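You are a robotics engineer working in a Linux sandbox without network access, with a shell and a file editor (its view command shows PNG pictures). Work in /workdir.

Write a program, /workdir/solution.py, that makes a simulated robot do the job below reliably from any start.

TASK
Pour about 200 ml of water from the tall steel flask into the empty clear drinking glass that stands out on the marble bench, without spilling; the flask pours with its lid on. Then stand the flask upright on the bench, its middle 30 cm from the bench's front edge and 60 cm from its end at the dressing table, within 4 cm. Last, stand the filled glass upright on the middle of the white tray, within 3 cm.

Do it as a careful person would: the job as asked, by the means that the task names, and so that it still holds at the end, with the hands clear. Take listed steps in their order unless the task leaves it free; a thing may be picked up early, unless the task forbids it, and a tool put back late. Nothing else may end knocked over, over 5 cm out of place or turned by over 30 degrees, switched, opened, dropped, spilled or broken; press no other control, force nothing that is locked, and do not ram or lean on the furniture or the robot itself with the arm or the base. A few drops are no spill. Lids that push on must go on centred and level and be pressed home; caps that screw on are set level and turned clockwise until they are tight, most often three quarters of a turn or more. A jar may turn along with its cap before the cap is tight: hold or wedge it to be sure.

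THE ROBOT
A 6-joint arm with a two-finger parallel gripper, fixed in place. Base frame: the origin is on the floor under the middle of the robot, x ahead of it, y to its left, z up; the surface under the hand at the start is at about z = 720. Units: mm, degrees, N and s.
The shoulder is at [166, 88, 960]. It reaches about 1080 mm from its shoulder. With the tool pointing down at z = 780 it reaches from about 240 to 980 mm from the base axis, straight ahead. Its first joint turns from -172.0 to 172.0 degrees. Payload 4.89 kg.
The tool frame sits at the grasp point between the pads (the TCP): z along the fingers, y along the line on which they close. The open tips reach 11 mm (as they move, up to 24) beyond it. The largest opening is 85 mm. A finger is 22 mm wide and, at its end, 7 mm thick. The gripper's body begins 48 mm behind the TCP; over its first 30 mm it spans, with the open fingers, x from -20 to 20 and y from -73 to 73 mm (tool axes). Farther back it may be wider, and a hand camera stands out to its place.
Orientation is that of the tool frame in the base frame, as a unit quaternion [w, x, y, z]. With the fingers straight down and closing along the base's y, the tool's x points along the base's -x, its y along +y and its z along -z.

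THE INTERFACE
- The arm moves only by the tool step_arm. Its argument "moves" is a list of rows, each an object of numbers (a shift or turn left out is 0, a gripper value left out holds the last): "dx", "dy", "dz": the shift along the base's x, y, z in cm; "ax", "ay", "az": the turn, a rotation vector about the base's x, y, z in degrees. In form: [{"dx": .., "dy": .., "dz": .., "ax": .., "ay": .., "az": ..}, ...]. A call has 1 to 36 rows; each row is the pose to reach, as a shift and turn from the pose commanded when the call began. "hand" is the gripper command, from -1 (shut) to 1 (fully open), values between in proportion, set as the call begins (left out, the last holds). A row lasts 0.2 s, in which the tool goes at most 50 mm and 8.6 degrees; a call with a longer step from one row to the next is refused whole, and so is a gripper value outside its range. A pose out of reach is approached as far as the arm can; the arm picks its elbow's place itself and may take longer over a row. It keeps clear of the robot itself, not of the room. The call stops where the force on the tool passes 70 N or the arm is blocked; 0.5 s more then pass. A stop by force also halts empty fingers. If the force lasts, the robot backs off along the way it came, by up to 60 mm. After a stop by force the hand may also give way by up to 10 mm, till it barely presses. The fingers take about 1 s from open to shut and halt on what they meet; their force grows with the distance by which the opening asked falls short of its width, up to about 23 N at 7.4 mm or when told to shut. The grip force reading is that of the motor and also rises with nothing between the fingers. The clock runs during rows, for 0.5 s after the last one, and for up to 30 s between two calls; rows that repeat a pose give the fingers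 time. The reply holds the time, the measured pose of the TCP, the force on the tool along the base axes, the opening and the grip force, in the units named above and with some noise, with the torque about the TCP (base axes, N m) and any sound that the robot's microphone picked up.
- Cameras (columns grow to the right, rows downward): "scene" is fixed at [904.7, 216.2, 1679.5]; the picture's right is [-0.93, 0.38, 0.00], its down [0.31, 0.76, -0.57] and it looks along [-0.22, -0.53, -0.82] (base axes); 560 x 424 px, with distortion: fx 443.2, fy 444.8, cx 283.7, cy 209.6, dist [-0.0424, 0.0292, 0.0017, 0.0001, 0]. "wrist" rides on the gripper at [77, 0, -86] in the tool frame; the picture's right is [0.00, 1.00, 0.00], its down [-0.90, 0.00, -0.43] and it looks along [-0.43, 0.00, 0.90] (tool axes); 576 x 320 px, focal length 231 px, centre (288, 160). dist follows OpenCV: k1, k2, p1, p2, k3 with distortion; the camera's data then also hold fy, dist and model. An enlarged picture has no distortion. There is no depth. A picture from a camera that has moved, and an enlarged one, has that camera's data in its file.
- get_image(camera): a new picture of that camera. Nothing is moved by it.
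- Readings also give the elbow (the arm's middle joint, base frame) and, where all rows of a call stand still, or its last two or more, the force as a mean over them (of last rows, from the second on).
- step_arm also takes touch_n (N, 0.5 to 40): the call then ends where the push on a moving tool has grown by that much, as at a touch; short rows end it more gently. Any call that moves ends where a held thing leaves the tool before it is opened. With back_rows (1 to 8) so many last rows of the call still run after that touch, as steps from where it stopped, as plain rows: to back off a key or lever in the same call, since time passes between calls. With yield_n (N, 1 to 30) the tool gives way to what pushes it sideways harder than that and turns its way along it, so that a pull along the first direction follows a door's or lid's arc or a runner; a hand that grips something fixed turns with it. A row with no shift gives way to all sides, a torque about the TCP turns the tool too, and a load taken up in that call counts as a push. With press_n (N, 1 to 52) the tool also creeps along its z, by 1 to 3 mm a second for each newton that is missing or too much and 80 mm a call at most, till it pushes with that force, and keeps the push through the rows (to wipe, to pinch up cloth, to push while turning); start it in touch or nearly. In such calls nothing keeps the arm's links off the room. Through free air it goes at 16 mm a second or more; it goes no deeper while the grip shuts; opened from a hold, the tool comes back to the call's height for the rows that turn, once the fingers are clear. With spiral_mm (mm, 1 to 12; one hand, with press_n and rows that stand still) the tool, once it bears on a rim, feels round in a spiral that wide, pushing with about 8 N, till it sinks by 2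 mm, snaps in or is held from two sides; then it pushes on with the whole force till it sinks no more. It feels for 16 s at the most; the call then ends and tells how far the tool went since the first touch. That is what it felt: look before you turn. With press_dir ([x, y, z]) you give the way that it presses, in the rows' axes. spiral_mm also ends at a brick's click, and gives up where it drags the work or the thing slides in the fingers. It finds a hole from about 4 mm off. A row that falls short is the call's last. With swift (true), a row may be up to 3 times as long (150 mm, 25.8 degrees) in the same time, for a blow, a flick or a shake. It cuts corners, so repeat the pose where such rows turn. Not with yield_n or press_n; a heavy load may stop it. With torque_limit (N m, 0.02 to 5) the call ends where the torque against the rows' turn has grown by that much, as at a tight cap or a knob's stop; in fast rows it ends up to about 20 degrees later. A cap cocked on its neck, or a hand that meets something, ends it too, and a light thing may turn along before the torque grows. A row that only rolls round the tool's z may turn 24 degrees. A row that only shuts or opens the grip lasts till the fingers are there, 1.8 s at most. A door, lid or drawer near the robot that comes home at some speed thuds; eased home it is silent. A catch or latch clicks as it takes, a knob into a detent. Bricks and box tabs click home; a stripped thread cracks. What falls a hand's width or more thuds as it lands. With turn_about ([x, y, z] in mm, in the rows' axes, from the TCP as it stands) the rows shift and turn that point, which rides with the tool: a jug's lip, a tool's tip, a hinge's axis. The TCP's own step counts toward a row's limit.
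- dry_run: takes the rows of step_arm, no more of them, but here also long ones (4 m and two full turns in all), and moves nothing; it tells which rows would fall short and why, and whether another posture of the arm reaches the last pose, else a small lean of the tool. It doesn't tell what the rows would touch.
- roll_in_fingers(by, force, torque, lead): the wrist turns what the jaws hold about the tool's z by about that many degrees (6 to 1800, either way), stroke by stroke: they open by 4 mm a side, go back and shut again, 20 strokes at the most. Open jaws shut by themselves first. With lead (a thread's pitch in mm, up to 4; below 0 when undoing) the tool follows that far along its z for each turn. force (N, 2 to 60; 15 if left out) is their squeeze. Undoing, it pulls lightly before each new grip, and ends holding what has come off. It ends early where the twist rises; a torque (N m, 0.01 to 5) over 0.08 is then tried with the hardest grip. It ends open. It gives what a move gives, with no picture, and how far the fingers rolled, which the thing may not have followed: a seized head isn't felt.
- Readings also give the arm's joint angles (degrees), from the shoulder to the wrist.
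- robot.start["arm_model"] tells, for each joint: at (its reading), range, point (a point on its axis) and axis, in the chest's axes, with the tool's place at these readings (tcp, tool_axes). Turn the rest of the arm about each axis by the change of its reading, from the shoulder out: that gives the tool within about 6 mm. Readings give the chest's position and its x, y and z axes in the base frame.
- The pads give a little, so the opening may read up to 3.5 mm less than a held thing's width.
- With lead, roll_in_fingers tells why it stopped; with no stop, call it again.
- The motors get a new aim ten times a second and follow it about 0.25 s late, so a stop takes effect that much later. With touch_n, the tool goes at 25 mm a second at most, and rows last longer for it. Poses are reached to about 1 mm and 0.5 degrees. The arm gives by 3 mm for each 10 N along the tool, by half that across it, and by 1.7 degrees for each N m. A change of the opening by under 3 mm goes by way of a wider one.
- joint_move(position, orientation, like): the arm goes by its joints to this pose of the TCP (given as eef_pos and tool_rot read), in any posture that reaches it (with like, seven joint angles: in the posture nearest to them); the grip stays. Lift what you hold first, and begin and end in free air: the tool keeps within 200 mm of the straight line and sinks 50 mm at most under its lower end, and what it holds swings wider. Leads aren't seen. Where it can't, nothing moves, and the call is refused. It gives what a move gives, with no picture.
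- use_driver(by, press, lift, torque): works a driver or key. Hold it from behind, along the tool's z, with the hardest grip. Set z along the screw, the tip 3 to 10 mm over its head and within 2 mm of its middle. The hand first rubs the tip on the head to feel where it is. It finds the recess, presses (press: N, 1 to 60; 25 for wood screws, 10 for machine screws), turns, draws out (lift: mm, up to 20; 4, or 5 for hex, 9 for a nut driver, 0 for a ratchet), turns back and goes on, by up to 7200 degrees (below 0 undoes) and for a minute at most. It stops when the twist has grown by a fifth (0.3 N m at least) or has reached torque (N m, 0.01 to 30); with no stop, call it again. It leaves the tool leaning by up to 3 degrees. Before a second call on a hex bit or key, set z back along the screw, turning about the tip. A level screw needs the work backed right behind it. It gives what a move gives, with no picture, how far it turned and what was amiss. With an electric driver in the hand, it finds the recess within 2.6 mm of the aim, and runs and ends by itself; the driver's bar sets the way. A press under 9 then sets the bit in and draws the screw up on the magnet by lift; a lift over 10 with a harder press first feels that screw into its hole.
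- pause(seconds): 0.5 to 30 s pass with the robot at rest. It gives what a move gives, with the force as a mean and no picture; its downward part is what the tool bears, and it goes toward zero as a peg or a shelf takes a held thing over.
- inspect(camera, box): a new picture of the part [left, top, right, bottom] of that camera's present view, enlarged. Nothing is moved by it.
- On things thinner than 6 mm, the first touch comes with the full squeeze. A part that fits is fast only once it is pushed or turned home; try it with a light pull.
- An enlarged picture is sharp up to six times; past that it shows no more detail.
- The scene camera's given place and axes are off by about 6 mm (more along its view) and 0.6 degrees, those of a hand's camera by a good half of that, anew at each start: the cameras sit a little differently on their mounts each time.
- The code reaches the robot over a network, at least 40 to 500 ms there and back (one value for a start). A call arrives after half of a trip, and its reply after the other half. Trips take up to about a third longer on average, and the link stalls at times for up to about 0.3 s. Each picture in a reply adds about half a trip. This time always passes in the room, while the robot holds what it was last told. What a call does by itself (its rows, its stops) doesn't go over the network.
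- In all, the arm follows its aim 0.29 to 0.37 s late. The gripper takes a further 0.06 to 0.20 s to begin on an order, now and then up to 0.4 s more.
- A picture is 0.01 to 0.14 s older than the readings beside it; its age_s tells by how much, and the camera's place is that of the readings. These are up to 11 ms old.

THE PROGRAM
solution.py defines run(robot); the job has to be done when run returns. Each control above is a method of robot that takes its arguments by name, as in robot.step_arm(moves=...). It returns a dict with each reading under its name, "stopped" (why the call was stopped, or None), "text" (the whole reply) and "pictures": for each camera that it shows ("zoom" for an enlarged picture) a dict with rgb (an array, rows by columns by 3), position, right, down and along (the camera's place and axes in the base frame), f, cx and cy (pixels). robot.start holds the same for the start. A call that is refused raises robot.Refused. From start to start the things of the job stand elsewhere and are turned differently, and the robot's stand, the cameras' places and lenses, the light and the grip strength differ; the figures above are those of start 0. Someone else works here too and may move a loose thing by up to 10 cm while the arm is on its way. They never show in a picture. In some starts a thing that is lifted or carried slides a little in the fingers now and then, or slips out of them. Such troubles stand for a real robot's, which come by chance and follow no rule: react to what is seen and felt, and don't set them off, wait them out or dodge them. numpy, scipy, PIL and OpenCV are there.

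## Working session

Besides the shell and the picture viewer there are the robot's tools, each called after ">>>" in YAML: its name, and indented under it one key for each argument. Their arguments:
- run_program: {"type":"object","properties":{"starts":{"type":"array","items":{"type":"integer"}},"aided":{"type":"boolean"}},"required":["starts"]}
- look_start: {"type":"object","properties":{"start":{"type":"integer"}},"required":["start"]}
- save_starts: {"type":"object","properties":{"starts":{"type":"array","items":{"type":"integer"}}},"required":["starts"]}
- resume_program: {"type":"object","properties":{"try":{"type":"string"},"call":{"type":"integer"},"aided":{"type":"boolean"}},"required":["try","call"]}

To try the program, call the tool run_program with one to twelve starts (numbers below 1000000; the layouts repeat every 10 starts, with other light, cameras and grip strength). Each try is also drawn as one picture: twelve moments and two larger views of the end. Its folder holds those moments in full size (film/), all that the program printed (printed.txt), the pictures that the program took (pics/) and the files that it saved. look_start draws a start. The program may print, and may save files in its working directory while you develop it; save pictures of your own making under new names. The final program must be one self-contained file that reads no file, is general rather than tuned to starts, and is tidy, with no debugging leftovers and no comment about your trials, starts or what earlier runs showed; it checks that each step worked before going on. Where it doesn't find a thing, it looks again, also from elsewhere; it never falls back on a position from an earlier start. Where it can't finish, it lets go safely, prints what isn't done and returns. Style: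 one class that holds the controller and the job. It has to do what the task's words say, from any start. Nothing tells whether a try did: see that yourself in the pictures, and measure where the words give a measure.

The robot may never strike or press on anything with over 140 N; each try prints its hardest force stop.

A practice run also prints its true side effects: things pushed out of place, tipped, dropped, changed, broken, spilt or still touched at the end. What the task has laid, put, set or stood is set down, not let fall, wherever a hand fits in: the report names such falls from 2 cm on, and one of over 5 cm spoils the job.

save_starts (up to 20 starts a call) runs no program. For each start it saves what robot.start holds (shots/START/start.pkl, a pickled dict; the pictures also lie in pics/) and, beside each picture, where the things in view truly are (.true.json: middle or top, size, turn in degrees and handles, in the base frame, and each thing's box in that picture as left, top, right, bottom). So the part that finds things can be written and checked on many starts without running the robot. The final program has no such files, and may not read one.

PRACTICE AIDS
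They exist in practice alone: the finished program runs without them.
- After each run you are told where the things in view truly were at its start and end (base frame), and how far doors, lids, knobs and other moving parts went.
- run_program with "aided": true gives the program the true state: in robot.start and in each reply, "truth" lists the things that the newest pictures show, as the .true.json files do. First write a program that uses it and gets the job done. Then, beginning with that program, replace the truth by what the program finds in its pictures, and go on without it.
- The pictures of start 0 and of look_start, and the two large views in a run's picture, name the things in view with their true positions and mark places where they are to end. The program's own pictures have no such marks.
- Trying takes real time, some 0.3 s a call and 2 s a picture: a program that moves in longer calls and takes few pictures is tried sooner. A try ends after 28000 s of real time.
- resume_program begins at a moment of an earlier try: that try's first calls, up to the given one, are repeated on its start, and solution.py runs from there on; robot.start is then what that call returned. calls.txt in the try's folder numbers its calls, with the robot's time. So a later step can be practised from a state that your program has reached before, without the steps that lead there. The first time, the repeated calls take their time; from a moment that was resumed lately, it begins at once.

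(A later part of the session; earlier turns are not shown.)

>>> run_program:
  starts: [20,21,22,24,25,26,27,28,29]
  aided: true

```text
start 20: the program ran to its end; ended at 469 s after 194 calls; force stops 0; side effects: none; picture: runs/016_start20/film.png
truly, at the start (base frame, mm): steel flask middle [631.0, -515.0, 866.0], turned 167.0 degrees; drinking glass middle [739.0, -122.0, 786.0], turned -9.0 degrees; marble bench top [605.0, -456.0, 720.0], turned -135.0 degrees; white tray middle [1027.0, -339.0, 729.0], turned -152.0 degrees; flask lid middle [646.0, -519.0, 1012.0], turned 167.0 degrees
truly, at the end (base frame, mm): steel flask middle [536.0, -398.0, 866.0], turned -114.0 degrees; drinking glass middle [1028.0, -341.0, 790.0], turned -29.0 degrees; marble bench top [605.0, -456.0, 720.0], turned -135.0 degrees; white tray middle [1027.0, -339.0, 729.0], turned -152.0 degrees; flask lid middle [542.0, -384.0, 1012.0], turned -114.0 degrees
, 864.5] F [0.1, 0.1, -3.9] M [-0.05, 0.0, 0.05] w 67.4 q5 -107 q6 -1  
      look tray: flask [ 542.2 -384.  -114. ] tilt 0 glass [1027.0, -342.0, 832.0] 2
<< still_there True
#173 t434 step_arm 1  p [1026.1, -343.1, 864.6] F [0.15, 0.13, -4.2] M [0.03, 0.0, 0.03] w 67.4 q5 -107 q6 -1  
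>> set_down ()
#174 t436 pause  {'seconds': 1.0} p [1026.1, -343.1, 864.6] F [-0.14, -0.13, -4.1] M [0.02, -0.03, -0.01] w 67.4 q5 -107 q6 -1  
#175 t440 step_arm 19 {'touch_n': np.float64(2.4599999999999995)} p [1026.6, -343.1, 836.5] F [-0.1, 0.1, -4.9] M [0.0, 0.0, -0.02] w 67.4 q5 -107 q6 -1  
#176 t443 step_arm 18 {'touch_n': np.float64(2.4599999999999995)} p [1026.2, -342.6, 823.2] F [0.3, -0.3, -1.6] M [-0.07, -0.05, 0.04] w 67.4 q5 -107 q6 -1 STOP stopped in row 12: the force on the tool changed by as much as was ask 
#177 t445 pause  {'seconds': 1.0} p [1026.1, -342.5, 823.2] F [0.16, -0.04, -3.52] M [0.01, 0.02, 0.0] w 67.4 q5 -107 q6 -1  
#178 t446 step_arm 1  p [1026.0, -343.4, 823.2] F [-0.3, 0.0, -1.6] M [0.0, -0.01, -0.01] w 67.4 q5 -107 q6 -1  
#179 t448 pause  {'seconds': 1.0} p [1025.9, -343.4, 823.2] F [0.49, 0.56, -1.02] M [-0.04, 0.03, 0.01] w 67.4 q5 -107 q6 -1  
#180 t449 step_arm 1  p [1026.0, -343.3, 823.1] F [0.9, 1.1, 2.3] M [-0.08, 0.03, 0.02] w 67.4 q5 -107 q6 -1  
#181 t451 pause  {'seconds': 1.0} p [1026.0, -343.3, 823.1] F [0.39, 0.99, 2.4] M [-0.09, 0.01, -0.04] w 67.4 q5 -107 q6 -1  
#182 t454 step_arm 7 {'hand': 1.0} p [1026.0, -343.4, 823.1] F [0.19, 0.01, -0.3] M [-0.02, 0.03, 0.04] w 85.3 q5 -107 q6 -1  
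#183 t460 step_arm 21  p [950.0, -278.5, 822.2] F [0.1, 0.6, -0.6] M [0.06, 0.01, 0.0] w 85.3 q5 -109 q6 -1  
<< set_down None
>> search ('glass',)
#184 t462 step_arm 9  p [949.3, -278.8, 1149.5] F [0.2, 0.3, -0.8] M [-0.01, -0.02, -0.02] w 85.3 q5 -109 q6 -1  
#185 t464 step_arm 3  p [857.4, -279.1, 1191.4] F [0.4, 0.4, 0.9] M [0.0, 0.02, -0.01] w 85.3 q5 -79 q6 -1  
#186 t466 step_arm 9  p [857.4, -280.6, 1190.8] F [0.1, -0.2, 0.1] M [-0.01, -0.01, 0.02] w 85.3 q5 -80 q6 -6  
      look glass: flask [ 542.2 -384.  -114. ] tilt 0 glass [1028.0, -341.0, 790.0] 0
      look glass: flask [ 542.2 -384.  -114. ] tilt 0 glass [1028.0, -341.0, 790.0] 0
<< search None
      look tray: flask [ 542.2 -384.  -114. ] tilt 0 glass [1028.0, -341.0, 790.0] 0
<< still_there True
      look flask: flask [ 542.2 -384.  -114. ] tilt 0 glass [1028.0, -341.0, 790.0] 0
<< still_there True
Done: 206 ml poured, the flask at its place, the glass on the tray.

start 21: the program ran to its end; ended at 431 s after 178 calls; force stops 0; side effects: tray was pushed out of place; picture: runs/016_start21/film.png
truly, at the start (base frame, mm): steel flask middle [605.0, -434.0, 866.0], turned 165.0 degrees; drinking glass middle [698.0, -145.0, 786.0], turned 58.0 degrees; marble bench top [569.0, -562.0, 720.0], turned -135.0 degrees; white tray middle [879.0, -300.0, 729.0], turned -134.0 degrees; flask lid middle [620.0, -438.0, 1012.0], turned 165.0 degrees
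truly, at the end (base frame, mm): steel flask middle [498.0, -494.0, 866.0], turned 135.0 degrees; drinking glass middle [942.0, -305.0, 790.0], turned 33.0 degrees; marble bench top [569.0, -562.0, 720.0], turned -135.0 degrees; white tray middle [986.0, -393.0, 729.0], turned -132.0 degrees; flask lid middle [509.0, -505.0, 1012.0], turned 135.0 degrees
-0.24] M [0.04, 0.0, -0.01] w 85.4 q5 -81 q6 -0  
#158 t386 step_arm 22 {'touch_n': 2.0} p [697.6, -144.7, 819.3] F [-0.9, -0.5, 0.2] M [-0.02, 0.02, 0.01] w 85.4 q5 -82 q6 -0  
#159 t389 step_arm 7 {'hand': -1.0} p [697.4, -144.7, 819.3] F [-0.27, 0.21, -0.13] M [0.02, 0.0, 0.01] w 67.3 q5 -82 q6 -0  
#160 t391 step_arm 6  p [698.3, -145.2, 833.3] F [0.5, 0.3, -4.1] M [0.0, 0.02, 0.06] w 67.3 q5 -82 q6 -0  
#161 t392 step_arm 4  p [698.1, -145.1, 858.7] F [0.1, -0.5, -4.4] M [-0.03, 0.02, 0.0] w 67.3 q5 -82 q6 -0  
#162 t395 pause  {'seconds': 2.0} p [698.1, -145.1, 858.6] F [0.0, 0.11, -3.88] M [-0.02, 0.02, -0.02] w 67.3 q5 -82 q6 -0  
<< take True
<< plan_serve (45.0, array([ 879., -300.,  825.,  340.,    0.,    0.]))
#163 t398 step_arm 12  p [878.4, -298.7, 864.6] F [-1.2, 1.7, -3.7] M [0.02, 0.01, -0.01] w 69.2 q5 -78 q6 -0  
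      look tray: flask [ 508.8 -504.8  135. ] tilt 0 glass [860.0, -289.0, 794.0] 17
>> search ('tray',)
#166 t404 step_arm 20  p [666.7, -275.2, 1190.4] F [0.1, -0.7, -4.3] M [-0.06, -0.04, -0.03] w 68.8 q5 -65 q6 -0  
      look tray: flask [ 508.8 -504.8  135. ] tilt 0 glass [653.0, -267.0, 1116.0] 11
#169 t407 step_arm 14  p [817.1, -98.4, 1190.2] F [0.4, 0.8, -3.7] M [-0.08, -0.02, -0.04] w 68.8 q5 -148 q6 0  
      look tray: flask [ 508.8 -504.8  135. ] tilt 0 glass [811.0, -84.0, 1116.0] 11
<< search None
<< still_there False
<< plan_serve (45.0, array([ 986., -393.,  825.,  330.,    0.,    0.]))
#172 t413 step_arm 24  p [952.7, -334.4, 933.1] F [-0.2, -1.3, 0.8] M [0.01, 0.02, 0.04] w 32.7 q5 -100 q6 -0 STOP stopped in row 21: the held thing left the tool; the commanded pose is 
Stopped, because the arm was stopped on its way. Not done: standing the glass on the tray, checking the flask's place.
#173 t417 step_arm 17  p [698.0, -144.4, 846.6] F [0.7, -0.1, 0.2] M [-0.01, 0.04, 0.03] w 0.0 q5 -83 q6 -0  
>> set_down ()
#174 t418 pause  {'seconds': 1.0} p [698.0, -144.5, 846.4] F [0.07, -0.08, -0.11] M [0.01, -0.01, -0.02] w 0.0 q5 -83 q6 -0  
#175 t420 pause  {'seconds': 1.0} p [698.0, -144.5, 846.4] F [0.09, 0.05, 0.13] M [-0.01, -0.03, -0.01] w 0.0 q5 -83 q6 -0  
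#176 t423 step_arm 7 {'hand': 1.0} p [698.0, -144.5, 846.4] F [0.11, 0.0, 0.05] M [0.0, -0.01, -0.01] w 85.1 q5 -83 q6 -0  
#177 t428 step_arm 21  p [604.2, -108.8, 846.4] F [-0.7, 1.0, 0.0] M [0.02, 0.02, -0.01] w 85.1 q5 -81 q6 -0  
<< set_down None
#178 t431 step_arm 8  p [604.5, -109.6, 1149.0] F [0.2, -0.8, 0.8] M [0.0, 0.01, -0.02] w 85.1 q5 -81 q6 -0

start 22: the program ran to its end; ended at 421 s after 144 calls; force stops 0; side effects: none; picture: runs/016_start22/film.png
truly, at the start (base frame, mm): steel flask middle [533.0, -567.0, 866.0], turned 135.0 degrees; drinking glass middle [629.0, -124.0, 786.0], turned -145.0 degrees; marble bench top [534.0, -456.0, 720.0], turned -135.0 degrees; white tray middle [838.0, -262.0, 729.0], turned 30.0 degrees; flask lid middle [544.0, -578.0, 1012.0], turned 135.0 degrees
truly, at the end (base frame, mm): steel flask middle [438.0, -396.0, 866.0], turned 156.0 degrees; drinking glass middle [629.0, -124.0, 786.0], turned -145.0 degrees; marble bench top [534.0, -456.0, 720.0], turned -135.0 degrees; white tray middle [838.0, -262.0, 729.0], turned 30.0 degrees; flask lid middle [452.0, -402.0, 1012.0], turned 156.0 degrees
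8 q5 42 q6 -90  
#129 t390 pause  {'seconds': 1.0} p [420.5, -329.4, 940.1] F [-0.9, 1.78, -1.33] M [-0.17, 0.0, -0.01] w 75.8 q5 42 q6 -90  
#130 t392 step_arm 1  p [419.4, -327.2, 938.7] F [0.7, -0.7, -4.3] M [-0.49, -0.16, 0.01] w 75.8 q5 42 q6 -90  
#131 t394 pause  {'seconds': 1.0} p [419.4, -327.1, 938.7] F [0.47, -1.16, -4.71] M [-0.48, -0.18, -0.03] w 75.8 q5 42 q6 -90  
#132 t395 step_arm 1  p [419.1, -326.7, 938.4] F [-0.5, 0.4, -1.5] M [-0.59, -0.21, -0.01] w 75.8 q5 42 q6 -90  
#133 t397 pause  {'seconds': 1.0} p [419.1, -326.7, 938.4] F [-0.65, 0.53, 0.19] M [-0.54, -0.2, -0.04] w 75.8 q5 42 q6 -90  
#134 t400 step_arm 7 {'hand': 0.2941176470588236} p [418.2, -326.2, 938.1] F [-2.24, 1.89, -1.34] M [0.08, 0.1, -0.05] w 55.3 q5 42 q6 -89  
#135 t405 step_arm 21  p [354.6, -402.9, 937.7] F [-0.7, -0.7, 0.8] M [0.02, 0.02, -0.04] w 55.3 q5 50 q6 -90  
<< set_down None
      look flask: flask [ 452.  -402.2  156. ] tilt 0 glass [629.0, -124.0, 786.0] 0
>> search ('flask',)
#138 t408 step_arm 6  p [358.1, -402.8, 1150.0] F [-0.3, -1.0, 1.0] M [0.01, 0.0, -0.02] w 55.3 q5 49 q6 -90  
#139 t412 step_arm 14  p [283.0, -462.5, 1190.4] F [-0.2, 0.5, -0.1] M [0.0, 0.04, 0.0] w 55.3 q5 35 q6 -0  
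#140 t415 step_arm 9  p [283.2, -462.9, 1190.5] F [-0.2, 0.0, -0.3] M [-0.03, -0.01, -0.03] w 55.3 q5 40 q6 34  
      look flask: flask [ 452.  -402.2  156. ] tilt 0 glass [629.0, -124.0, 786.0] 0
#143 t418 step_arm 4  p [282.6, -463.6, 1190.0] F [0.2, 0.1, -0.6] M [-0.01, -0.02, 0.01] w 55.3 q5 35 q6 1  
#144 t420 step_arm 9  p [295.4, -386.6, 1189.3] F [-0.9, 0.2, 0.1] M [0.02, 0.04, -0.01] w 55.3 q5 17 q6 0  
SHORT of [ 314.1 -286.5 1190.   -40.     0.     0. ] model [[-127.3  -49.9   -0.   131.7   -8.3   -2.7    0. ]] real [-112.6, -6.1, 0.0, 109.8, 13.9, 16.7, 0.1] t: 420.4
eef_pos: [295.4, -386.6, 1189.3]
tool_rot: [0.037, 0.706, -0.036, 0.706]
contact_force: [-0.9, 0.2, 0.1]
moment: [0.02, 0.04, -0.01]
grip_width: 55.3
grasp_force: 0.0
joint angles: [-112.6, -6.1, 0.0, 109.8, 13.9, 16.7, 0.1]
elbow: [88.4, 40.4, 1384.3]
out of reach, approached as far as the arm can: row 5 (row 5: the arm would meet the robot's body; short by 22.0 mm and 7.0 degrees)
joints allow a turn about the tool's z of: [170.0, -170.0]
chest position: [-0.0, 0.0, 959.9]
chest axes: [[1.0, 0.0, 0.0], [0.0, 1.0, 0.0], [0.0, 0.0, 1.0]]
Stopped, because the arm was stopped on its way. Not done: standing the flask at its place, standing the glass on the tray, checking the flask's place.

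start 24: the program ran to its end; ended at 422 s after 169 calls; force stops 0; side effects: none; picture: runs/016_start24/film.png
truly, at the start (base frame, mm): steel flask middle [828.0, -388.0, 866.0], turned -124.0 degrees; drinking glass middle [530.0, -164.0, 786.0], turned 93.0 degrees; marble bench top [700.0, -395.0, 720.0], turned -90.0 degrees; white tray middle [907.0, 67.0, 729.0], turned -10.0 degrees; flask lid middle [837.0, -375.0, 1012.0], turned -124.0 degrees
truly, at the end (base frame, mm): steel flask middle [607.0, -406.0, 866.0], turned -75.0 degrees; drinking glass middle [907.0, 67.0, 790.0], turned 93.0 degrees; marble bench top [700.0, -395.0, 720.0], turned -90.0 degrees; white tray middle [907.0, 67.0, 729.0], turned -10.0 degrees
] F [0.4, 0.6, -4.3] M [-0.04, 0.02, -0.01] w 67.8 q5 -56 q6 -0  
      look tray: flask [ 603.  -391.2  -75. ] tilt 0 glass [906.0, 68.0, 834.0] 1
<< still_there True
#147 t383 step_arm 1  p [904.7, 68.4, 862.3] F [-0.33, 0.01, -3.99] M [-0.02, 0.0, -0.02] w 67.8 q5 -56 q6 -0  
>> set_down ()
#148 t384 pause  {'seconds': 1.0} p [904.7, 68.4, 862.3] F [-0.11, 0.32, -3.82] M [0.02, -0.03, -0.03] w 67.8 q5 -56 q6 -0  
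#149 t389 step_arm 19 {'touch_n': np.float64(2.292)} p [906.3, 68.9, 834.0] F [-0.2, 0.2, -4.3] M [-0.02, 0.0, 0.0] w 67.8 q5 -56 q6 -0  
#150 t392 step_arm 18 {'touch_n': np.float64(2.292)} p [906.1, 68.9, 818.3] F [-0.6, -0.1, -3.5] M [0.0, 0.03, -0.03] w 67.8 q5 -56 q6 0 STOP stopped in row 13: the force on the tool changed by as much as was ask 
#151 t394 pause  {'seconds': 1.0} p [905.3, 68.2, 818.5] F [0.3, 0.05, -3.81] M [-0.04, -0.01, -0.01] w 67.8 q5 -56 q6 0  
#152 t395 step_arm 1  p [905.5, 68.1, 818.5] F [0.4, 0.1, 1.5] M [0.08, 0.06, 0.03] w 67.8 q5 -56 q6 0  
#153 t397 pause  {'seconds': 1.0} p [905.5, 68.1, 818.4] F [0.11, -0.63, 2.56] M [0.09, 0.07, 0.0] w 67.8 q5 -56 q6 0  
#154 t401 step_arm 7 {'hand': 1.0} p [905.5, 68.2, 818.5] F [0.17, 0.08, -0.42] M [-0.01, 0.01, 0.01] w 84.9 q5 -56 q6 0  
#155 t406 step_arm 21  p [812.1, 34.9, 817.3] F [-0.1, -0.7, 0.7] M [0.05, -0.01, 0.01] w 84.9 q5 -50 q6 0  
<< set_down None
>> search ('glass',)
#156 t408 step_arm 9  p [811.8, 34.6, 1151.3] F [0.8, -0.1, 0.5] M [-0.03, 0.0, 0.01] w 84.9 q5 -50 q6 -0  
#157 t410 step_arm 3  p [736.5, 7.4, 1191.9] F [-0.5, 0.2, -0.8] M [0.01, 0.01, -0.02] w 84.9 q5 -43 q6 0  
#158 t413 step_arm 9  p [736.5, 7.0, 1189.5] F [0.6, -0.7, 0.3] M [0.0, 0.02, 0.0] w 84.9 q5 -51 q6 -23  
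      look glass: flask [ 603.  -391.2  -75. ] tilt 0 glass [907.0, 67.0, 790.0] 0
#161 t415 step_arm 4  p [736.4, 6.7, 1190.2] F [-0.6, -0.7, 0.1] M [0.02, -0.01, 0.01] w 84.9 q5 -43 q6 -0  
#162 t417 step_arm 6  p [734.8, 129.5, 1189.4] F [-1.1, -0.6, 0.4] M [-0.01, -0.01, -0.01] w 84.9 q5 -120 q6 0  
#163 t420 step_arm 9  p [736.6, 130.1, 1190.3] F [-0.3, -0.3, -0.3] M [0.03, 0.03, 0.01] w 84.9 q5 -115 q6 13  
      look glass: flask [ 603.  -391.2  -75. ] tilt 0 glass [907.0, 67.0, 790.0] 0
<< search None
      look tray: flask [ 603.  -391.2  -75. ] tilt 0 glass [907.0, 67.0, 790.0] 0
<< still_there True
      look flask: flask [ 603.  -391.2  -75. ] tilt 0 glass [907.0, 67.0, 790.0] 0
<< still_there True
Done: 191 ml poured, the flask at its place, the glass on the tray.

start 25: the program ran to its end; ended at 398 s after 150 calls; force stops 0; side effects: flask tipped; spilled 209 ml or g; flask was dropped, not set down; something was spilt; picture: runs/016_start25/film.png
truly, at the start (base frame, mm): steel flask middle [871.0, -251.0, 866.0], turned 156.0 degrees; drinking glass middle [478.0, -28.0, 786.0], turned 171.0 degrees; marble bench top [600.0, -295.0, 720.0], turned -90.0 degrees; white tray middle [821.0, 78.0, 729.0], turned -147.0 degrees; flask lid middle [885.0, -257.0, 1012.0], turned 156.0 degrees
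truly, at the end (base frame, mm): steel flask middle [577.0, -416.0, 771.0], turned 55.0 degrees; drinking glass middle [478.0, -28.0, 786.0], turned 171.0 degrees; marble bench top [600.0, -295.0, 720.0], turned -90.0 degrees; white tray middle [821.0, 78.0, 729.0], turned -147.0 degrees
F [-2.86, -0.47, -1.52] M [0.03, 0.12, -0.09] w 55.5 q5 66 q6 -89  
#135 t373 step_arm 21  p [433.9, -379.9, 938.3] F [-0.4, 2.7, 0.1] M [-0.03, -0.01, 0.16] w 54.7 q5 70 q6 -90  
<< set_down None
      look flask: flask [ 505.5 -341.  -161. ] tilt 8 glass [478.0, -28.0, 786.0] 0
>> search ('flask',)
#138 t376 step_arm 6  p [433.3, -381.3, 1148.5] F [0.0, 0.2, -15.9] M [-0.21, 0.77, -0.02] w 52.1 q5 70 q6 -88  
#139 t379 step_arm 14  p [415.7, -498.4, 1185.7] F [0.1, 0.6, -15.2] M [-0.49, -1.15, -0.01] w 55.7 q5 52 q6 -2  
#140 t382 step_arm 9  p [415.8, -497.0, 1186.4] F [-0.3, 0.0, -14.3] M [-0.08, -1.07, -0.02] w 53.1 q5 55 q6 17  
      look flask: flask [ 345.2 -502.3   87. ] tilt 82 glass [478.0, -28.0, 786.0] 0
#143 t384 step_arm 4  p [415.6, -498.4, 1186.9] F [0.7, 0.0, -14.4] M [-0.5, -0.98, -0.02] w 54.2 q5 52 q6 -2  
#144 t386 step_arm 6  p [335.4, -402.9, 1188.5] F [-0.7, -0.6, -14.7] M [-0.85, -0.36, 0.02] w 54.2 q5 30 q6 -1  
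#145 t389 step_arm 9  p [336.2, -403.1, 1186.3] F [-1.7, -0.5, -13.5] M [-0.79, -0.83, 0.05] w 53.5 q5 36 q6 37  
      look flask: flask [ 275.6 -364.2   47. ] tilt 81 glass [478.0, -28.0, 786.0] 0
<< search None
<< still_there False
<< plan_hook (-1, 50)
<< plan_push (45.0, (180.0, 66.0, 281.0, 10.0, 25.0, (26.0, 40.0)), 20.0)
#148 t395 step_arm 7 {'hand': -1.0} p [335.7, -403.1, 1189.2] F [0.05, 0.4, -3.84] M [-0.03, 0.0, -0.01] w 0.1 q5 37 q6 39  
#149 t396 step_arm 4  p [336.1, -403.7, 1190.6] F [-1.1, -0.1, -0.4] M [-0.02, 0.0, -0.03] w 0.1 q5 30 q6 1  
#150 t398 step_arm 15  p [259.2, -387.1, 1176.1] F [-0.4, -0.2, -0.5] M [0.01, 0.03, 0.02] w 0.1 q5 30 q6 30  
SHORT of [ 109.1 -357.2 1150.   -23.     0.    90. ] model [[-148.7  -11.7   -0.   120.5   18.8   35.7   90. ]] real [-114.7, 1.9, 0.0, 104.3, 16.0, 30.3, 30.4] t: 398.4
eef_pos: [259.2, -387.1, 1176.1]
tool_rot: [-0.219, 0.69, -0.153, 0.673]
contact_force: [-0.4, -0.2, -0.5]
moment: [0.01, 0.03, 0.02]
grip_width: 0.1
grasp_force: 13.1
joint angles: [-114.7, 1.9, 0.0, 104.3, 16.0, 30.3, 30.4]
elbow: [59.4, -14.4, 1386.0]
out of reach, approached as far as the arm can: row 6 (row 6: the arm would meet the robot's body; short by 15.0 mm and 6.0 degrees)
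joints allow a turn about the tool's z of: [140.0, -200.0]
chest position: [-0.0, -0.2, 960.1]
chest axes: [[1.0, 0.0, 0.0], [0.0, 1.0, 0.0], [0.0, 0.0, 1.0]]
Stopped, because the arm was stopped on its way. Not done: standing the flask at its place, standing the glass on the tray, checking the flask's place.

start 26: the program ran to its end; ended at 679 s after 290 calls; force stops 0; side effects: flask tipped; spilled 439 ml or g; flask is still touched; flask/cap is still touched; something was spilt; picture: runs/016_start26/film.png
truly, at the start (base frame, mm): steel flask middle [824.0, -569.0, 866.0], turned -75.0 degrees; drinking glass middle [660.0, -117.0, 786.0], turned 101.0 degrees; marble bench top [605.0, -456.0, 720.0], turned -135.0 degrees; white tray middle [933.0, -270.0, 729.0], turned -131.0 degrees
truly, at the end (base frame, mm): steel flask middle [303.0, -611.0, 1217.0], turned 111.0 degrees; drinking glass middle [660.0, -117.0, 786.0], turned 101.0 degrees; marble bench top [605.0, -456.0, 720.0], turned -135.0 degrees; white tray middle [933.0, -270.0, 729.0], turned -131.0 degrees; flask lid middle [305.0, -513.0, 1107.0], turned 111.0 degrees
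2.2, -1.17] M [-0.11, 0.04, 0.05] w 55.8 q5 -46 q6 89  
#275 t649 step_arm 21  p [424.3, -413.9, 941.7] F [0.0, -0.1, 0.2] M [0.03, -0.03, 0.02] w 55.4 q5 -34 q6 89  
<< set_down None
      look flask: flask [ 506.8 -385.7 -147. ] tilt 0 glass [660.0, -117.0, 786.0] 0
>> search ('flask',)
#278 t652 step_arm 6  p [424.8, -413.6, 1146.1] F [-0.8, -1.5, -15.6] M [-0.06, 0.32, -0.03] w 58.5 q5 -34 q6 88  
#279 t655 step_arm 13  p [369.4, -272.9, 1187.3] F [0.0, 0.5, -15.2] M [1.71, -1.19, 0.0] w 61.6 q5 -36 q6 2  
#280 t658 step_arm 9  p [368.9, -273.2, 1186.8] F [0.6, 0.0, -15.5] M [1.63, -1.15, 0.04] w 61.6 q5 -46 q6 -24  
      look flask: flask [ 318.  -359.5 -131. ] tilt 69 glass [660.0, -117.0, 786.0] 0
#283 t661 step_arm 4  p [368.1, -272.4, 1186.7] F [-0.5, 0.0, -15.6] M [1.78, -1.03, -0.03] w 62.8 q5 -35 q6 2  
#284 t663 step_arm 9  p [337.0, -449.3, 1185.7] F [-1.0, 0.9, -17.0] M [1.87, 1.05, 0.02] w 62.8 q5 29 q6 4  
#285 t667 step_arm 9  p [337.1, -449.7, 1186.2] F [0.1, -0.1, -16.4] M [1.69, 0.9, 0.0] w 62.4 q5 37 q6 42  
      look flask: flask [ 386.3 -534.8  -68. ] tilt 68 glass [660.0, -117.0, 786.0] 0
<< search None
<< still_there False
<< plan_hook (1, -30)
<< plan_push (45.0, (180.0, 66.0, 281.0, 10.0, 25.0, (26.0, 40.0)), 20.0)
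#288 t674 step_arm 7 {'hand': -1.0} p [337.1, -449.9, 1185.8] F [-0.13, -0.03, -15.61] M [1.78, 0.95, 0.0] w 62.4 q5 37 q6 42  
#289 t676 step_arm 4  p [336.6, -449.9, 1187.6] F [-0.3, 0.1, -15.7] M [1.8, 1.11, -0.03] w 62.9 q5 29 q6 4  
#290 t679 step_arm 14  p [258.2, -474.6, 1157.9] F [0.1, 0.0, -13.7] M [1.53, 0.64, 0.03] w 62.9 q5 27 q6 -62  
SHORT of [ 228.3 -481.7 1150.     2.     0.   -90. ] model [[-114.2   14.2   -0.    93.9   18.1   26.2  -90. ]] real [-110.1, 14.9, 0.0, 91.4, 17.4, 27.2, -61.7] t: 679.0
eef_pos: [258.2, -474.6, 1157.9]
tool_rot: [0.328, 0.583, 0.405, 0.623]
contact_force: [0.1, 0.0, -13.7]
moment: [1.53, 0.64, 0.03]
grip_width: 62.9
grasp_force: 26.0
joint angles: [-110.1, 14.9, 0.0, 91.4, 17.4, 27.2, -61.7]
elbow: [30.3, -106.7, 1369.8]
out of reach, approached as far as the arm can: row 11 (row 11: the arm would meet the robot's body; short by 8.0 mm and 6.0 degrees)
joints allow a turn about the tool's z of: [240.0, -110.0]
chest position: [0.1, -0.2, 960.0]
chest axes: [[1.0, 0.0, -0.0001], [0.0, 1.0, 0.0003], [0.0001, -0.0003, 1.0]]
Stopped, because the arm was stopped on its way. Not done: standing the flask at its place, standing the glass on the tray, checking the flask's place.

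start 27: the program crashed; ended at 1125 s after 450 calls; force stops 0; side effects: flask tipped; spilled 8 ml or g; flask was dropped, not set down; something was spilt; picture: runs/016_start27/film.png
truly, at the start (base frame, mm): steel flask middle [809.0, -357.0, 866.0], turned 138.0 degrees; drinking glass middle [507.0, 8.0, 786.0], turned 13.0 degrees; marble bench top [650.0, -245.0, 720.0], turned -90.0 degrees; white tray middle [910.0, 171.0, 729.0], turned -62.0 degrees
truly, at the end (base frame, mm): steel flask middle [544.0, -356.0, 771.0], turned -13.0 degrees; drinking glass middle [507.0, 8.0, 786.0], turned 13.0 degrees; marble bench top [650.0, -245.0, 720.0], turned -90.0 degrees; white tray middle [910.0, 171.0, 729.0], turned -62.0 degrees; flask lid middle [563.0, -210.0, 778.0], turned -13.0 degrees
)
#444 t1109 step_arm 7 {'hand': -1.0} p [389.4, -239.3, 1188.5] F [0.11, 0.16, -0.02] M [-0.01, -0.02, 0.03] w 0.0 q5 -57 q6 -18  
#445 t1111 step_arm 4  p [390.6, -240.3, 1188.3] F [-0.4, -0.3, -0.2] M [-0.01, 0.0, -0.02] w 0.0 q5 -46 q6 -0  
#446 t1116 step_arm 19  p [394.3, -454.6, 1149.4] F [0.0, 0.4, -0.1] M [0.04, -0.02, 0.04] w 0.0 q5 51 q6 -90  
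      look flask: flask [ 529.1 -352.6  -13. ] tilt 90 glass [507.0, 8.0, 786.0] 0
<< still_there True
#449 t1124 step_arm 8 {'touch_n': 4.0} p [396.2, -451.8, 1000.9] F [-0.8, 0.6, -0.6] M [0.03, -0.04, 0.0] w 0.0 q5 51 q6 -90  
Traceback (most recent call last):
  File "solution.py", line 3, in run
    def run(robot): aided.go(aided.Aided,robot)
                    ~~~~~~~~^^^^^^^^^^^^^^^^^^^
  File "/workdir/dev/aided.py", line 66, in go
    try: j.run()
         ~~~~~^^
  File "/workdir/dev/job.py", line 788, in run
    steps[0][1]()
    ~~~~~~~~~~~^^
  File "/workdir/dev/job.py", line 613, in stand_flask
    self.take_flask(to_pour=False)
    ~~~~~~~~~~~~~~~^^^^^^^^^^^^^^^
  File "/workdir/dev/job.py", line 576, in take_flask
    self.turn_flask(turn + np.sign(turn) * 5.0)
    ~~~~~~~~~~~~~~~^^^^^^^^^^^^^^^^^^^^^^^^^^^^
  File "/workdir/dev/job.py", line 543, in turn_flask
    if self.travel(shifted(self.push_poses(self.places["flask"], turn, part, skew)[0], -STAND_OFF), "flask"):
       ~~~~~~~~~~~^^^^^^^^^^^^^^^^^^^^^^^^^^^^^^^^^^^^^^^^^^^^^^^^^^^^^^^^^^^^^^^^^^^^^^^^^^^^^^^^^^^^^^^^^^
  File "/workdir/dev/job.py", line 324, in travel
    return not watch or self.still_there(watch)
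                        ~~~~~~~~~~~~~~~~^^^^^^^
  File "/workdir/dev/aided.py", line 53, in g
    try: r=f(s,*a,**k)
           ~^^^^^^^^^^
  File "/workdir/dev/job.py", line 408, in still_there
    new = self.find(name, self.look(name), old)
                          ~~~~~~~~~^^^^^^
  File "/workdir/dev/aided.py", line 28, in look
    V=Job.look(s,name,cameras)
  File "/workdir/dev/job.py", line 372, in look
    reply = self.robot.inspect(camera=camera, box=box) if box else self.robot.get_image(camera=camera)
                                                                   ~~~~~~~~~~~~~~~~~~~~^^^^^^^^^^^^^^^
  File "/workdir/dev/aided.py", line 17, in g
    assert s.n<450
           ^^^^^^^
AssertionError

start 28: the program ran to its end; ended at 334 s after 142 calls; force stops 0; side effects: none; picture: runs/016_start28/film.png
truly, at the start (base frame, mm): steel flask middle [473.0, -632.0, 866.0], turned -119.0 degrees; drinking glass middle [671.0, -227.0, 786.0], turned 104.0 degrees; marble bench top [569.0, -562.0, 720.0], turned -135.0 degrees; white tray middle [945.0, -238.0, 729.0], turned -134.0 degrees
truly, at the end (base frame, mm): steel flask middle [495.0, -512.0, 866.0], turned -115.0 degrees; drinking glass middle [945.0, -239.0, 790.0], turned 105.0 degrees; marble bench top [569.0, -562.0, 720.0], turned -135.0 degrees; white tray middle [945.0, -238.0, 729.0], turned -134.0 degrees
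     look tray: flask [ 501.5 -498.1 -115. ] tilt 0 glass [944.0, -240.0, 833.0] 2
<< still_there True
#120 t300 step_arm 1  p [941.8, -241.5, 864.8] F [0.21, 0.08, -4.35] M [0.0, 0.02, 0.03] w 68.4 q5 -71 q6 -1  
>> set_down ()
#121 t302 pause  {'seconds': 1.0} p [941.8, -241.5, 864.8] F [0.21, 0.02, -4.38] M [0.03, 0.01, -0.01] w 68.4 q5 -71 q6 -1  
#122 t306 step_arm 19 {'touch_n': np.float64(2.6279999999999997)} p [942.8, -241.4, 837.2] F [0.0, 0.1, -4.7] M [0.01, -0.02, 0.03] w 68.4 q5 -71 q6 -1  
#123 t309 step_arm 18 {'touch_n': np.float64(2.6279999999999997)} p [943.6, -242.1, 822.3] F [0.4, 0.3, -2.6] M [-0.05, 0.0, 0.04] w 68.4 q5 -71 q6 -1 STOP stopped in row 12: the force on the tool changed by as much as was ask 
#124 t310 pause  {'seconds': 1.0} p [943.6, -242.1, 822.4] F [0.21, -0.02, -4.08] M [-0.04, 0.01, -0.02] w 68.4 q5 -71 q6 -1  
#125 t311 step_arm 1  p [943.7, -242.0, 822.2] F [-0.9, 0.4, 1.0] M [-0.05, 0.03, -0.03] w 68.4 q5 -71 q6 -1  
#126 t313 pause  {'seconds': 1.0} p [943.6, -242.0, 822.2] F [-0.3, 0.59, 2.32] M [-0.09, -0.01, 0.02] w 68.4 q5 -71 q6 -1  
#127 t316 step_arm 7 {'hand': 1.0} p [943.6, -242.0, 822.2] F [0.03, -0.05, -0.34] M [-0.01, 0.0, 0.02] w 85.1 q5 -71 q6 -1  
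#128 t321 step_arm 21  p [845.5, -224.6, 821.5] F [1.0, -0.1, 0.2] M [-0.02, 0.03, 0.03] w 85.1 q5 -68 q6 -1  
<< set_down None
>> search ('glass',)
#129 t324 step_arm 9  p [845.5, -223.7, 1150.3] F [0.5, -0.4, -0.1] M [-0.02, 0.0, 0.01] w 85.1 q5 -68 q6 -1  
#130 t325 step_arm 3  p [761.6, -240.4, 1190.1] F [0.0, 0.9, -0.8] M [0.01, 0.01, 0.04] w 85.1 q5 -48 q6 -1  
#131 t327 step_arm 9  p [763.3, -241.3, 1189.9] F [0.1, 0.0, 0.2] M [0.0, 0.0, 0.01] w 85.1 q5 -54 q6 -20  
      look glass: flask [ 501.5 -498.1 -115. ] tilt 0 glass [945.0, -239.0, 790.0] 0
#134 t329 step_arm 4  p [763.6, -241.5, 1189.6] F [-0.3, -0.2, 0.5] M [0.0, -0.03, 0.02] w 85.1 q5 -47 q6 -1  
#135 t331 step_arm 6  p [805.7, -127.0, 1190.5] F [0.7, -0.4, 0.5] M [-0.01, -0.02, -0.03] w 85.1 q5 -119 q6 -0  
#136 t333 step_arm 9  p [805.2, -125.4, 1189.8] F [1.3, 0.4, -0.3] M [0.0, -0.01, 0.0] w 85.1 q5 -115 q6 12  
      look glass: flask [ 501.5 -498.1 -115. ] tilt 0 glass [945.0, -239.0, 790.0] 0
<< search None
      look tray: flask [ 501.5 -498.1 -115. ] tilt 0 glass [945.0, -239.0, 790.0] 0
<< still_there True
      look flask: flask [ 501.5 -498.1 -115. ] tilt 0 glass [945.0, -239.0, 790.0] 0
<< still_there True
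Done: 215 ml poured, the flask at its place, the glass on the tray.

start 29: the program ran to its end; ended at 335 s after 131 calls; force stops 0; side effects: flask tipped; spilled 38 ml or g; flask is still touched; flask/cap is still touched; something was spilt; picture: runs/016_start29/film.png
truly, at the start (base frame, mm): steel flask middle [879.0, 211.0, 866.0], turned 124.0 degrees; drinking glass middle [607.0, 185.0, 786.0], turned 94.0 degrees; marble bench top [845.0, 145.0, 720.0], turned -45.0 degrees; white tray middle [700.0, 557.0, 729.0], turned -83.0 degrees; flask lid middle [887.0, 199.0, 1012.0], turned 124.0 degrees
truly, at the end (base frame, mm): steel flask middle [556.0, 106.0, 1091.0], turned 81.0 degrees; drinking glass middle [607.0, 185.0, 786.0], turned 94.0 degrees; marble bench top [845.0, 145.0, 720.0], turned -45.0 degrees; white tray middle [700.0, 557.0, 729.0], turned -83.0 degrees; flask lid middle [617.0, -27.0, 1111.0], turned 81.0 degrees
0.53, -0.03] w 75.3 q5 25 q6 -89  
#109 t300 pause  {'seconds': 1.0} p [697.3, 95.8, 938.7] F [0.47, -0.24, -2.17] M [-0.31, -0.49, -0.02] w 75.3 q5 25 q6 -89  
#110 t301 step_arm 1  p [697.0, 95.9, 938.5] F [-0.8, 0.5, 2.7] M [-0.33, -0.53, -0.04] w 75.3 q5 25 q6 -89  
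#111 t303 pause  {'seconds': 1.0} p [697.0, 95.9, 938.5] F [-1.77, 0.5, 2.58] M [-0.38, -0.54, -0.05] w 75.3 q5 25 q6 -89  
#112 t304 step_arm 1  p [695.0, 96.0, 937.5] F [2.3, -0.1, -3.5] M [-0.3, -0.85, 0.01] w 75.3 q5 25 q6 -90  
#113 t306 pause  {'seconds': 1.0} p [694.9, 96.0, 937.4] F [2.5, -0.5, -3.41] M [-0.31, -0.85, 0.06] w 75.3 q5 25 q6 -90  
#114 t307 step_arm 1  p [696.3, 96.2, 938.1] F [-2.9, 0.0, 3.6] M [-0.32, -0.69, -0.03] w 75.3 q5 25 q6 -89  
#115 t308 pause  {'seconds': 1.0} p [696.5, 96.1, 938.1] F [-1.99, 0.19, 4.12] M [-0.43, -0.69, -0.05] w 75.3 q5 25 q6 -89  
#116 t309 step_arm 1  p [694.9, 96.1, 937.4] F [0.3, 0.1, 1.7] M [-0.36, -0.89, 0.0] w 75.3 q5 25 q6 -90  
#117 t311 pause  {'seconds': 1.0} p [694.9, 96.1, 937.4] F [-0.46, 0.37, 2.05] M [-0.36, -0.85, 0.02] w 75.3 q5 25 q6 -90  
#118 t314 step_arm 7 {'hand': 0.2941176470588236} p [693.7, 96.2, 936.0] F [-3.06, -0.82, -1.46] M [0.02, 0.12, -0.05] w 55.1 q5 25 q6 -90  
#119 t319 step_arm 21  p [694.2, -3.9, 937.1] F [2.6, 0.9, 0.4] M [-0.06, 0.06, -0.04] w 54.6 q5 32 q6 -90  
<< set_down None
      look flask: flask [ 766.4   55.2 -160. ] tilt 0 glass [607.0, 185.0, 786.0] 0
>> search ('flask',)
#122 t321 step_arm 6  p [696.9, -3.0, 1147.2] F [0.0, 0.5, -15.8] M [-0.59, 0.65, 0.02] w 54.6 q5 32 q6 -87  
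#123 t325 step_arm 13  p [736.5, -122.3, 1187.3] F [-0.1, -0.1, -15.7] M [-0.25, -1.94, 0.01] w 57.7 q5 30 q6 -4  
#124 t327 step_arm 9  p [736.7, -121.3, 1188.4] F [-0.4, 0.3, -16.8] M [-0.2, -2.06, -0.06] w 55.1 q5 36 q6 34  
      look flask: flask [ 631.2 -116.2  143. ] tilt 76 glass [607.0, 185.0, 786.0] 0
#127 t329 step_arm 4  p [736.8, -123.5, 1188.0] F [-0.8, 0.4, -15.5] M [-0.41, -1.97, 0.0] w 57.9 q5 30 q6 -4  
#128 t332 step_arm 9  p [596.7, -6.3, 1188.3] F [-1.5, 0.8, -14.2] M [-1.77, -0.62, 0.0] w 57.2 q5 -29 q6 -3  
#129 t335 step_arm 9  p [598.0, -6.1, 1187.9] F [0.9, 0.0, -15.8] M [-1.85, -0.77, -0.04] w 54.9 q5 -42 q6 -34  
      look flask: flask [553.6  90.9  81. ] tilt 76 glass [607.0, 185.0, 786.0] 0
<< search None
<< still_there False
Stopped, because the flask's handle cannot be reached. Not done: standing the flask at its place, standing the glass on the tray, checking the flask's place.
```

```bash
cd /workdir; for s in 29 25 20; do echo == $s; awk '/plan_stand/{f=1} f{print} /set_down None/{if(f)exit}' runs/016_start$s/printed.txt | grep -v "step_arm 1 " | cut -c1-150; done; ls -la --time-style=full-iso runs/016*/film.png runs/016*/printed.txt | awk '{print $7,$9}' | grep printed
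```

```text
== 29
<< plan_stand (45.0, array([784.8,  84.9, 180. ]))
#92 t270 step_arm 3  p [445.7, 232.7, 1148.0] F [-0.1, -0.4, -14.7] M [0.36, 0.95, -0.01] w 75.3 q5 14 q6 -88  
#93 t274 step_arm 15  p [705.9, 92.1, 1146.4] F [0.8, 0.2, -16.9] M [0.19, 0.99, 0.0] w 75.3 q5 25 q6 -89  
#94 t276 step_arm 10  p [707.3, 93.5, 957.8] F [-0.2, 0.7, -16.1] M [0.22, 0.96, 0.02] w 75.3 q5 25 q6 -89  
>> set_down ()
#95 t278 pause  {'seconds': 1.0} p [707.3, 93.5, 958.0] F [0.04, 0.01, -16.0] M [0.18, 1.02, 0.01] w 75.3 q5 25 q6 -89  
#96 t282 step_arm 26 {'touch_n': np.float64(9.6)} p [704.4, 93.7, 942.4] F [-3.8, 0.6, -5.0] M [-0.03, 0.57, -0.03] w 75.3 q5 25 q6 -89 STOP stopped i
#97 t284 pause  {'seconds': 1.0} p [705.0, 93.7, 943.0] F [-3.42, 0.87, -4.82] M [0.02, 0.7, -0.03] w 75.3 q5 25 q6 -89  
#99 t287 pause  {'seconds': 1.0} p [702.9, 94.1, 941.8] F [-3.32, 0.9, -2.77] M [-0.02, 0.41, -0.03] w 75.3 q5 25 q6 -89  
#101 t290 pause  {'seconds': 1.0} p [701.0, 94.2, 940.9] F [-2.57, 0.89, -2.07] M [-0.05, 0.13, 0.06] w 75.3 q5 25 q6 -89  
#103 t292 pause  {'seconds': 1.0} p [699.2, 95.3, 939.5] F [-2.64, 0.63, 1.27] M [-0.25, -0.26, -0.03] w 75.3 q5 25 q6 -89  
#105 t295 pause  {'seconds': 1.0} p [697.2, 95.4, 938.9] F [1.55, -0.33, -4.52] M [-0.27, -0.51, 0.01] w 75.3 q5 25 q6 -90  
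#107 t298 pause  {'seconds': 1.0} p [698.5, 95.3, 939.6] F [-3.04, 0.82, 2.96] M [-0.23, -0.36, 0.04] w 75.3 q5 25 q6 -89  
#109 t300 pause  {'seconds': 1.0} p [697.3, 95.8, 938.7] F [0.47, -0.24, -2.17] M [-0.31, -0.49, -0.02] w 75.3 q5 25 q6 -89  
#111 t303 pause  {'seconds': 1.0} p [697.0, 95.9, 938.5] F [-1.77, 0.5, 2.58] M [-0.38, -0.54, -0.05] w 75.3 q5 25 q6 -89  
#113 t306 pause  {'seconds': 1.0} p [694.9, 96.0, 937.4] F [2.5, -0.5, -3.41] M [-0.31, -0.85, 0.06] w 75.3 q5 25 q6 -90  
#115 t308 pause  {'seconds': 1.0} p [696.5, 96.1, 938.1] F [-1.99, 0.19, 4.12] M [-0.43, -0.69, -0.05] w 75.3 q5 25 q6 -89  
#117 t311 pause  {'seconds': 1.0} p [694.9, 96.1, 937.4] F [-0.46, 0.37, 2.05] M [-0.36, -0.85, 0.02] w 75.3 q5 25 q6 -90  
#118 t314 step_arm 7 {'hand': 0.2941176470588236} p [693.7, 96.2, 936.0] F [-3.06, -0.82, -1.46] M [0.02, 0.12, -0.05] w 55.1 q5 25 q6 -90  
#119 t319 step_arm 21  p [694.2, -3.9, 937.1] F [2.6, 0.9, 0.4] M [-0.06, 0.06, -0.04] w 54.6 q5 32 q6 -90  
<< set_down None
== 25
<< plan_stand (45.0, array([ 517., -290.,  180.]))
#122 t342 step_arm 3  p [357.8, -144.2, 1146.5] F [0.3, -1.4, -16.5] M [-0.68, 0.75, 0.02] w 75.5 q5 96 q6 -88  
#123 t347 step_arm 17  p [438.7, -282.5, 1146.5] F [-0.9, 1.0, -15.4] M [0.14, 0.99, -0.03] w 75.5 q5 66 q6 -88  
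#124 t349 step_arm 10  p [438.0, -282.0, 957.7] F [0.5, -0.3, -15.5] M [0.13, 0.96, 0.01] w 75.5 q5 66 q6 -88  
>> set_down ()
#125 t351 pause  {'seconds': 1.0} p [438.2, -281.8, 957.7] F [0.19, 0.01, -15.74] M [0.11, 0.97, -0.01] w 75.5 q5 66 q6 -88  
#126 t356 step_arm 26 {'touch_n': np.float64(9.443999999999999)} p [435.8, -281.5, 941.0] F [-1.6, 0.8, -2.3] M [-0.03, 0.06, 0.01] w 75.5 q5 66 q6 -9
#127 t357 pause  {'seconds': 1.0} p [436.9, -282.1, 941.3] F [-3.12, 1.3, -1.22] M [0.01, 0.22, 0.02] w 75.5 q5 66 q6 -89  
#129 t360 pause  {'seconds': 1.0} p [434.5, -280.9, 940.1] F [-2.61, 0.65, 0.49] M [-0.16, -0.17, -0.01] w 75.5 q5 66 q6 -90  
#131 t363 pause  {'seconds': 1.0} p [433.7, -280.3, 939.4] F [-0.2, 0.26, -2.94] M [-0.2, -0.32, 0.01] w 75.5 q5 66 q6 -90  
#133 t365 pause  {'seconds': 1.0} p [433.6, -280.3, 939.3] F [-1.27, 0.61, -0.6] M [-0.2, -0.37, 0.02] w 75.5 q5 66 q6 -90  
#134 t368 step_arm 7 {'hand': 0.2941176470588236} p [431.9, -280.9, 938.5] F [-2.86, -0.47, -1.52] M [0.03, 0.12, -0.09] w 55.5 q5 66 q6 -89  
#135 t373 step_arm 21  p [433.9, -379.9, 938.3] F [-0.4, 2.7, 0.1] M [-0.03, -0.01, 0.16] w 54.7 q5 70 q6 -90  
<< set_down None
== 20
<< plan_stand (45.0, array([ 548.4, -382.8,  240. ]))
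#114 t324 step_arm 3  p [700.2, -285.0, 1147.0] F [0.2, -0.5, -15.6] M [-1.14, 0.17, -0.02] w 75.0 q5 -67 q6 88  
#115 t328 step_arm 13  p [516.8, -455.4, 1147.3] F [0.0, -0.2, -15.4] M [-1.11, 0.37, 0.02] w 75.0 q5 -47 q6 88  
#116 t330 step_arm 10  p [517.0, -455.0, 959.3] F [0.4, 0.4, -15.8] M [-1.1, 0.4, 0.0] w 75.0 q5 -47 q6 88  
>> set_down ()
#117 t332 pause  {'seconds': 1.0} p [517.0, -454.9, 959.3] F [-0.19, -0.01, -15.59] M [-1.09, 0.39, -0.03] w 75.0 q5 -47 q6 88  
#118 t338 step_arm 26 {'touch_n': np.float64(9.354)} p [515.0, -459.6, 932.3] F [0.0, -1.0, -2.9] M [0.08, 0.0, 0.03] w 75.0 q5 -47 q6 89 STOP stopped
#119 t340 pause  {'seconds': 1.0} p [514.8, -459.6, 932.2] F [-0.46, -2.41, -1.98] M [0.09, 0.01, 0.0] w 75.0 q5 -47 q6 89  
#121 t342 pause  {'seconds': 1.0} p [514.7, -460.0, 932.1] F [1.61, 3.59, 0.06] M [0.14, 0.04, -0.05] w 75.0 q5 -47 q6 89  
#123 t345 pause  {'seconds': 1.0} p [515.2, -459.9, 932.1] F [-2.9, -1.84, -0.12] M [0.12, 0.02, 0.15] w 75.0 q5 -47 q6 89  
#125 t348 pause  {'seconds': 1.0} p [514.9, -460.0, 932.1] F [2.8, 1.31, 2.93] M [0.12, 0.04, -0.03] w 75.0 q5 -47 q6 89  
#127 t350 pause  {'seconds': 1.0} p [515.1, -460.1, 932.1] F [-3.4, -1.65, 2.94] M [0.14, 0.03, 0.09] w 75.0 q5 -47 q6 89  
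#129 t353 pause  {'seconds': 1.0} p [514.9, -460.1, 932.1] F [2.81, 1.53, 3.67] M [0.16, 0.0, -0.04] w 75.0 q5 -47 q6 89  
#131 t356 pause  {'seconds': 1.0} p [515.2, -460.1, 932.1] F [-2.67, -1.59, 0.13] M [0.04, 0.0, 0.05] w 75.0 q5 -47 q6 89  
#133 t359 pause  {'seconds': 1.0} p [514.9, -460.2, 931.8] F [2.8, 1.43, 3.53] M [0.18, 0.04, -0.11] w 75.0 q5 -47 q6 89  
#135 t362 pause  {'seconds': 1.0} p [515.1, -460.2, 931.8] F [-2.98, -1.61, 0.35] M [0.11, 0.03, 0.06] w 75.0 q5 -47 q6 89  
#137 t364 pause  {'seconds': 1.0} p [514.8, -460.3, 931.8] F [2.95, 1.13, 0.91] M [0.1, 0.01, -0.14] w 75.0 q5 -47 q6 89  
#139 t367 pause  {'seconds': 1.0} p [515.1, -460.4, 931.8] F [-2.48, -1.67, 0.61] M [0.13, 0.07, 0.03] w 75.0 q5 -47 q6 89  
#141 t370 pause  {'seconds': 1.0} p [514.9, -460.5, 931.8] F [2.71, 1.26, 0.53] M [0.09, 0.0, -0.13] w 75.0 q5 -47 q6 89  
#143 t373 pause  {'seconds': 1.0} p [515.4, -460.5, 932.0] F [-1.82, 0.33, 0.17] M [0.12, 0.01, 0.03] w 75.0 q5 -47 q6 89  
#145 t375 pause  {'seconds': 1.0} p [515.1, -460.4, 932.0] F [2.09, -1.21, 0.33] M [0.08, -0.01, -0.02] w 75.0 q5 -47 q6 89  
#147 t379 step_arm 7 {'hand': 0.2941176470588236} p [516.0, -461.0, 930.8] F [-0.17, 0.12, 0.0] M [0.03, -0.02, 0.0] w 55.4 q5 -47 q6 89  
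#148 t384 step_arm 21  p [429.6, -411.8, 931.3] F [0.1, 0.0, -0.2] M [0.02, 0.0, 0.02] w 55.4 q5 -35 q6 89  
<< set_down None
21:03:29.942271997 runs/016_start20/printed.txt
21:03:17.174272570 runs/016_start21/printed.txt
21:02:33.214274544 runs/016_start22/printed.txt
21:02:20.278275125 runs/016_start24/printed.txt
21:03:19.050272486 runs/016_start25/printed.txt
21:05:59.013459216 runs/016_start26/printed.txt
21:11:07.858251432 runs/016_start27/printed.txt
21:01:44.714276722 runs/016_start28/printed.txt
21:02:28.478274757 runs/016_start29/printed.txt
```

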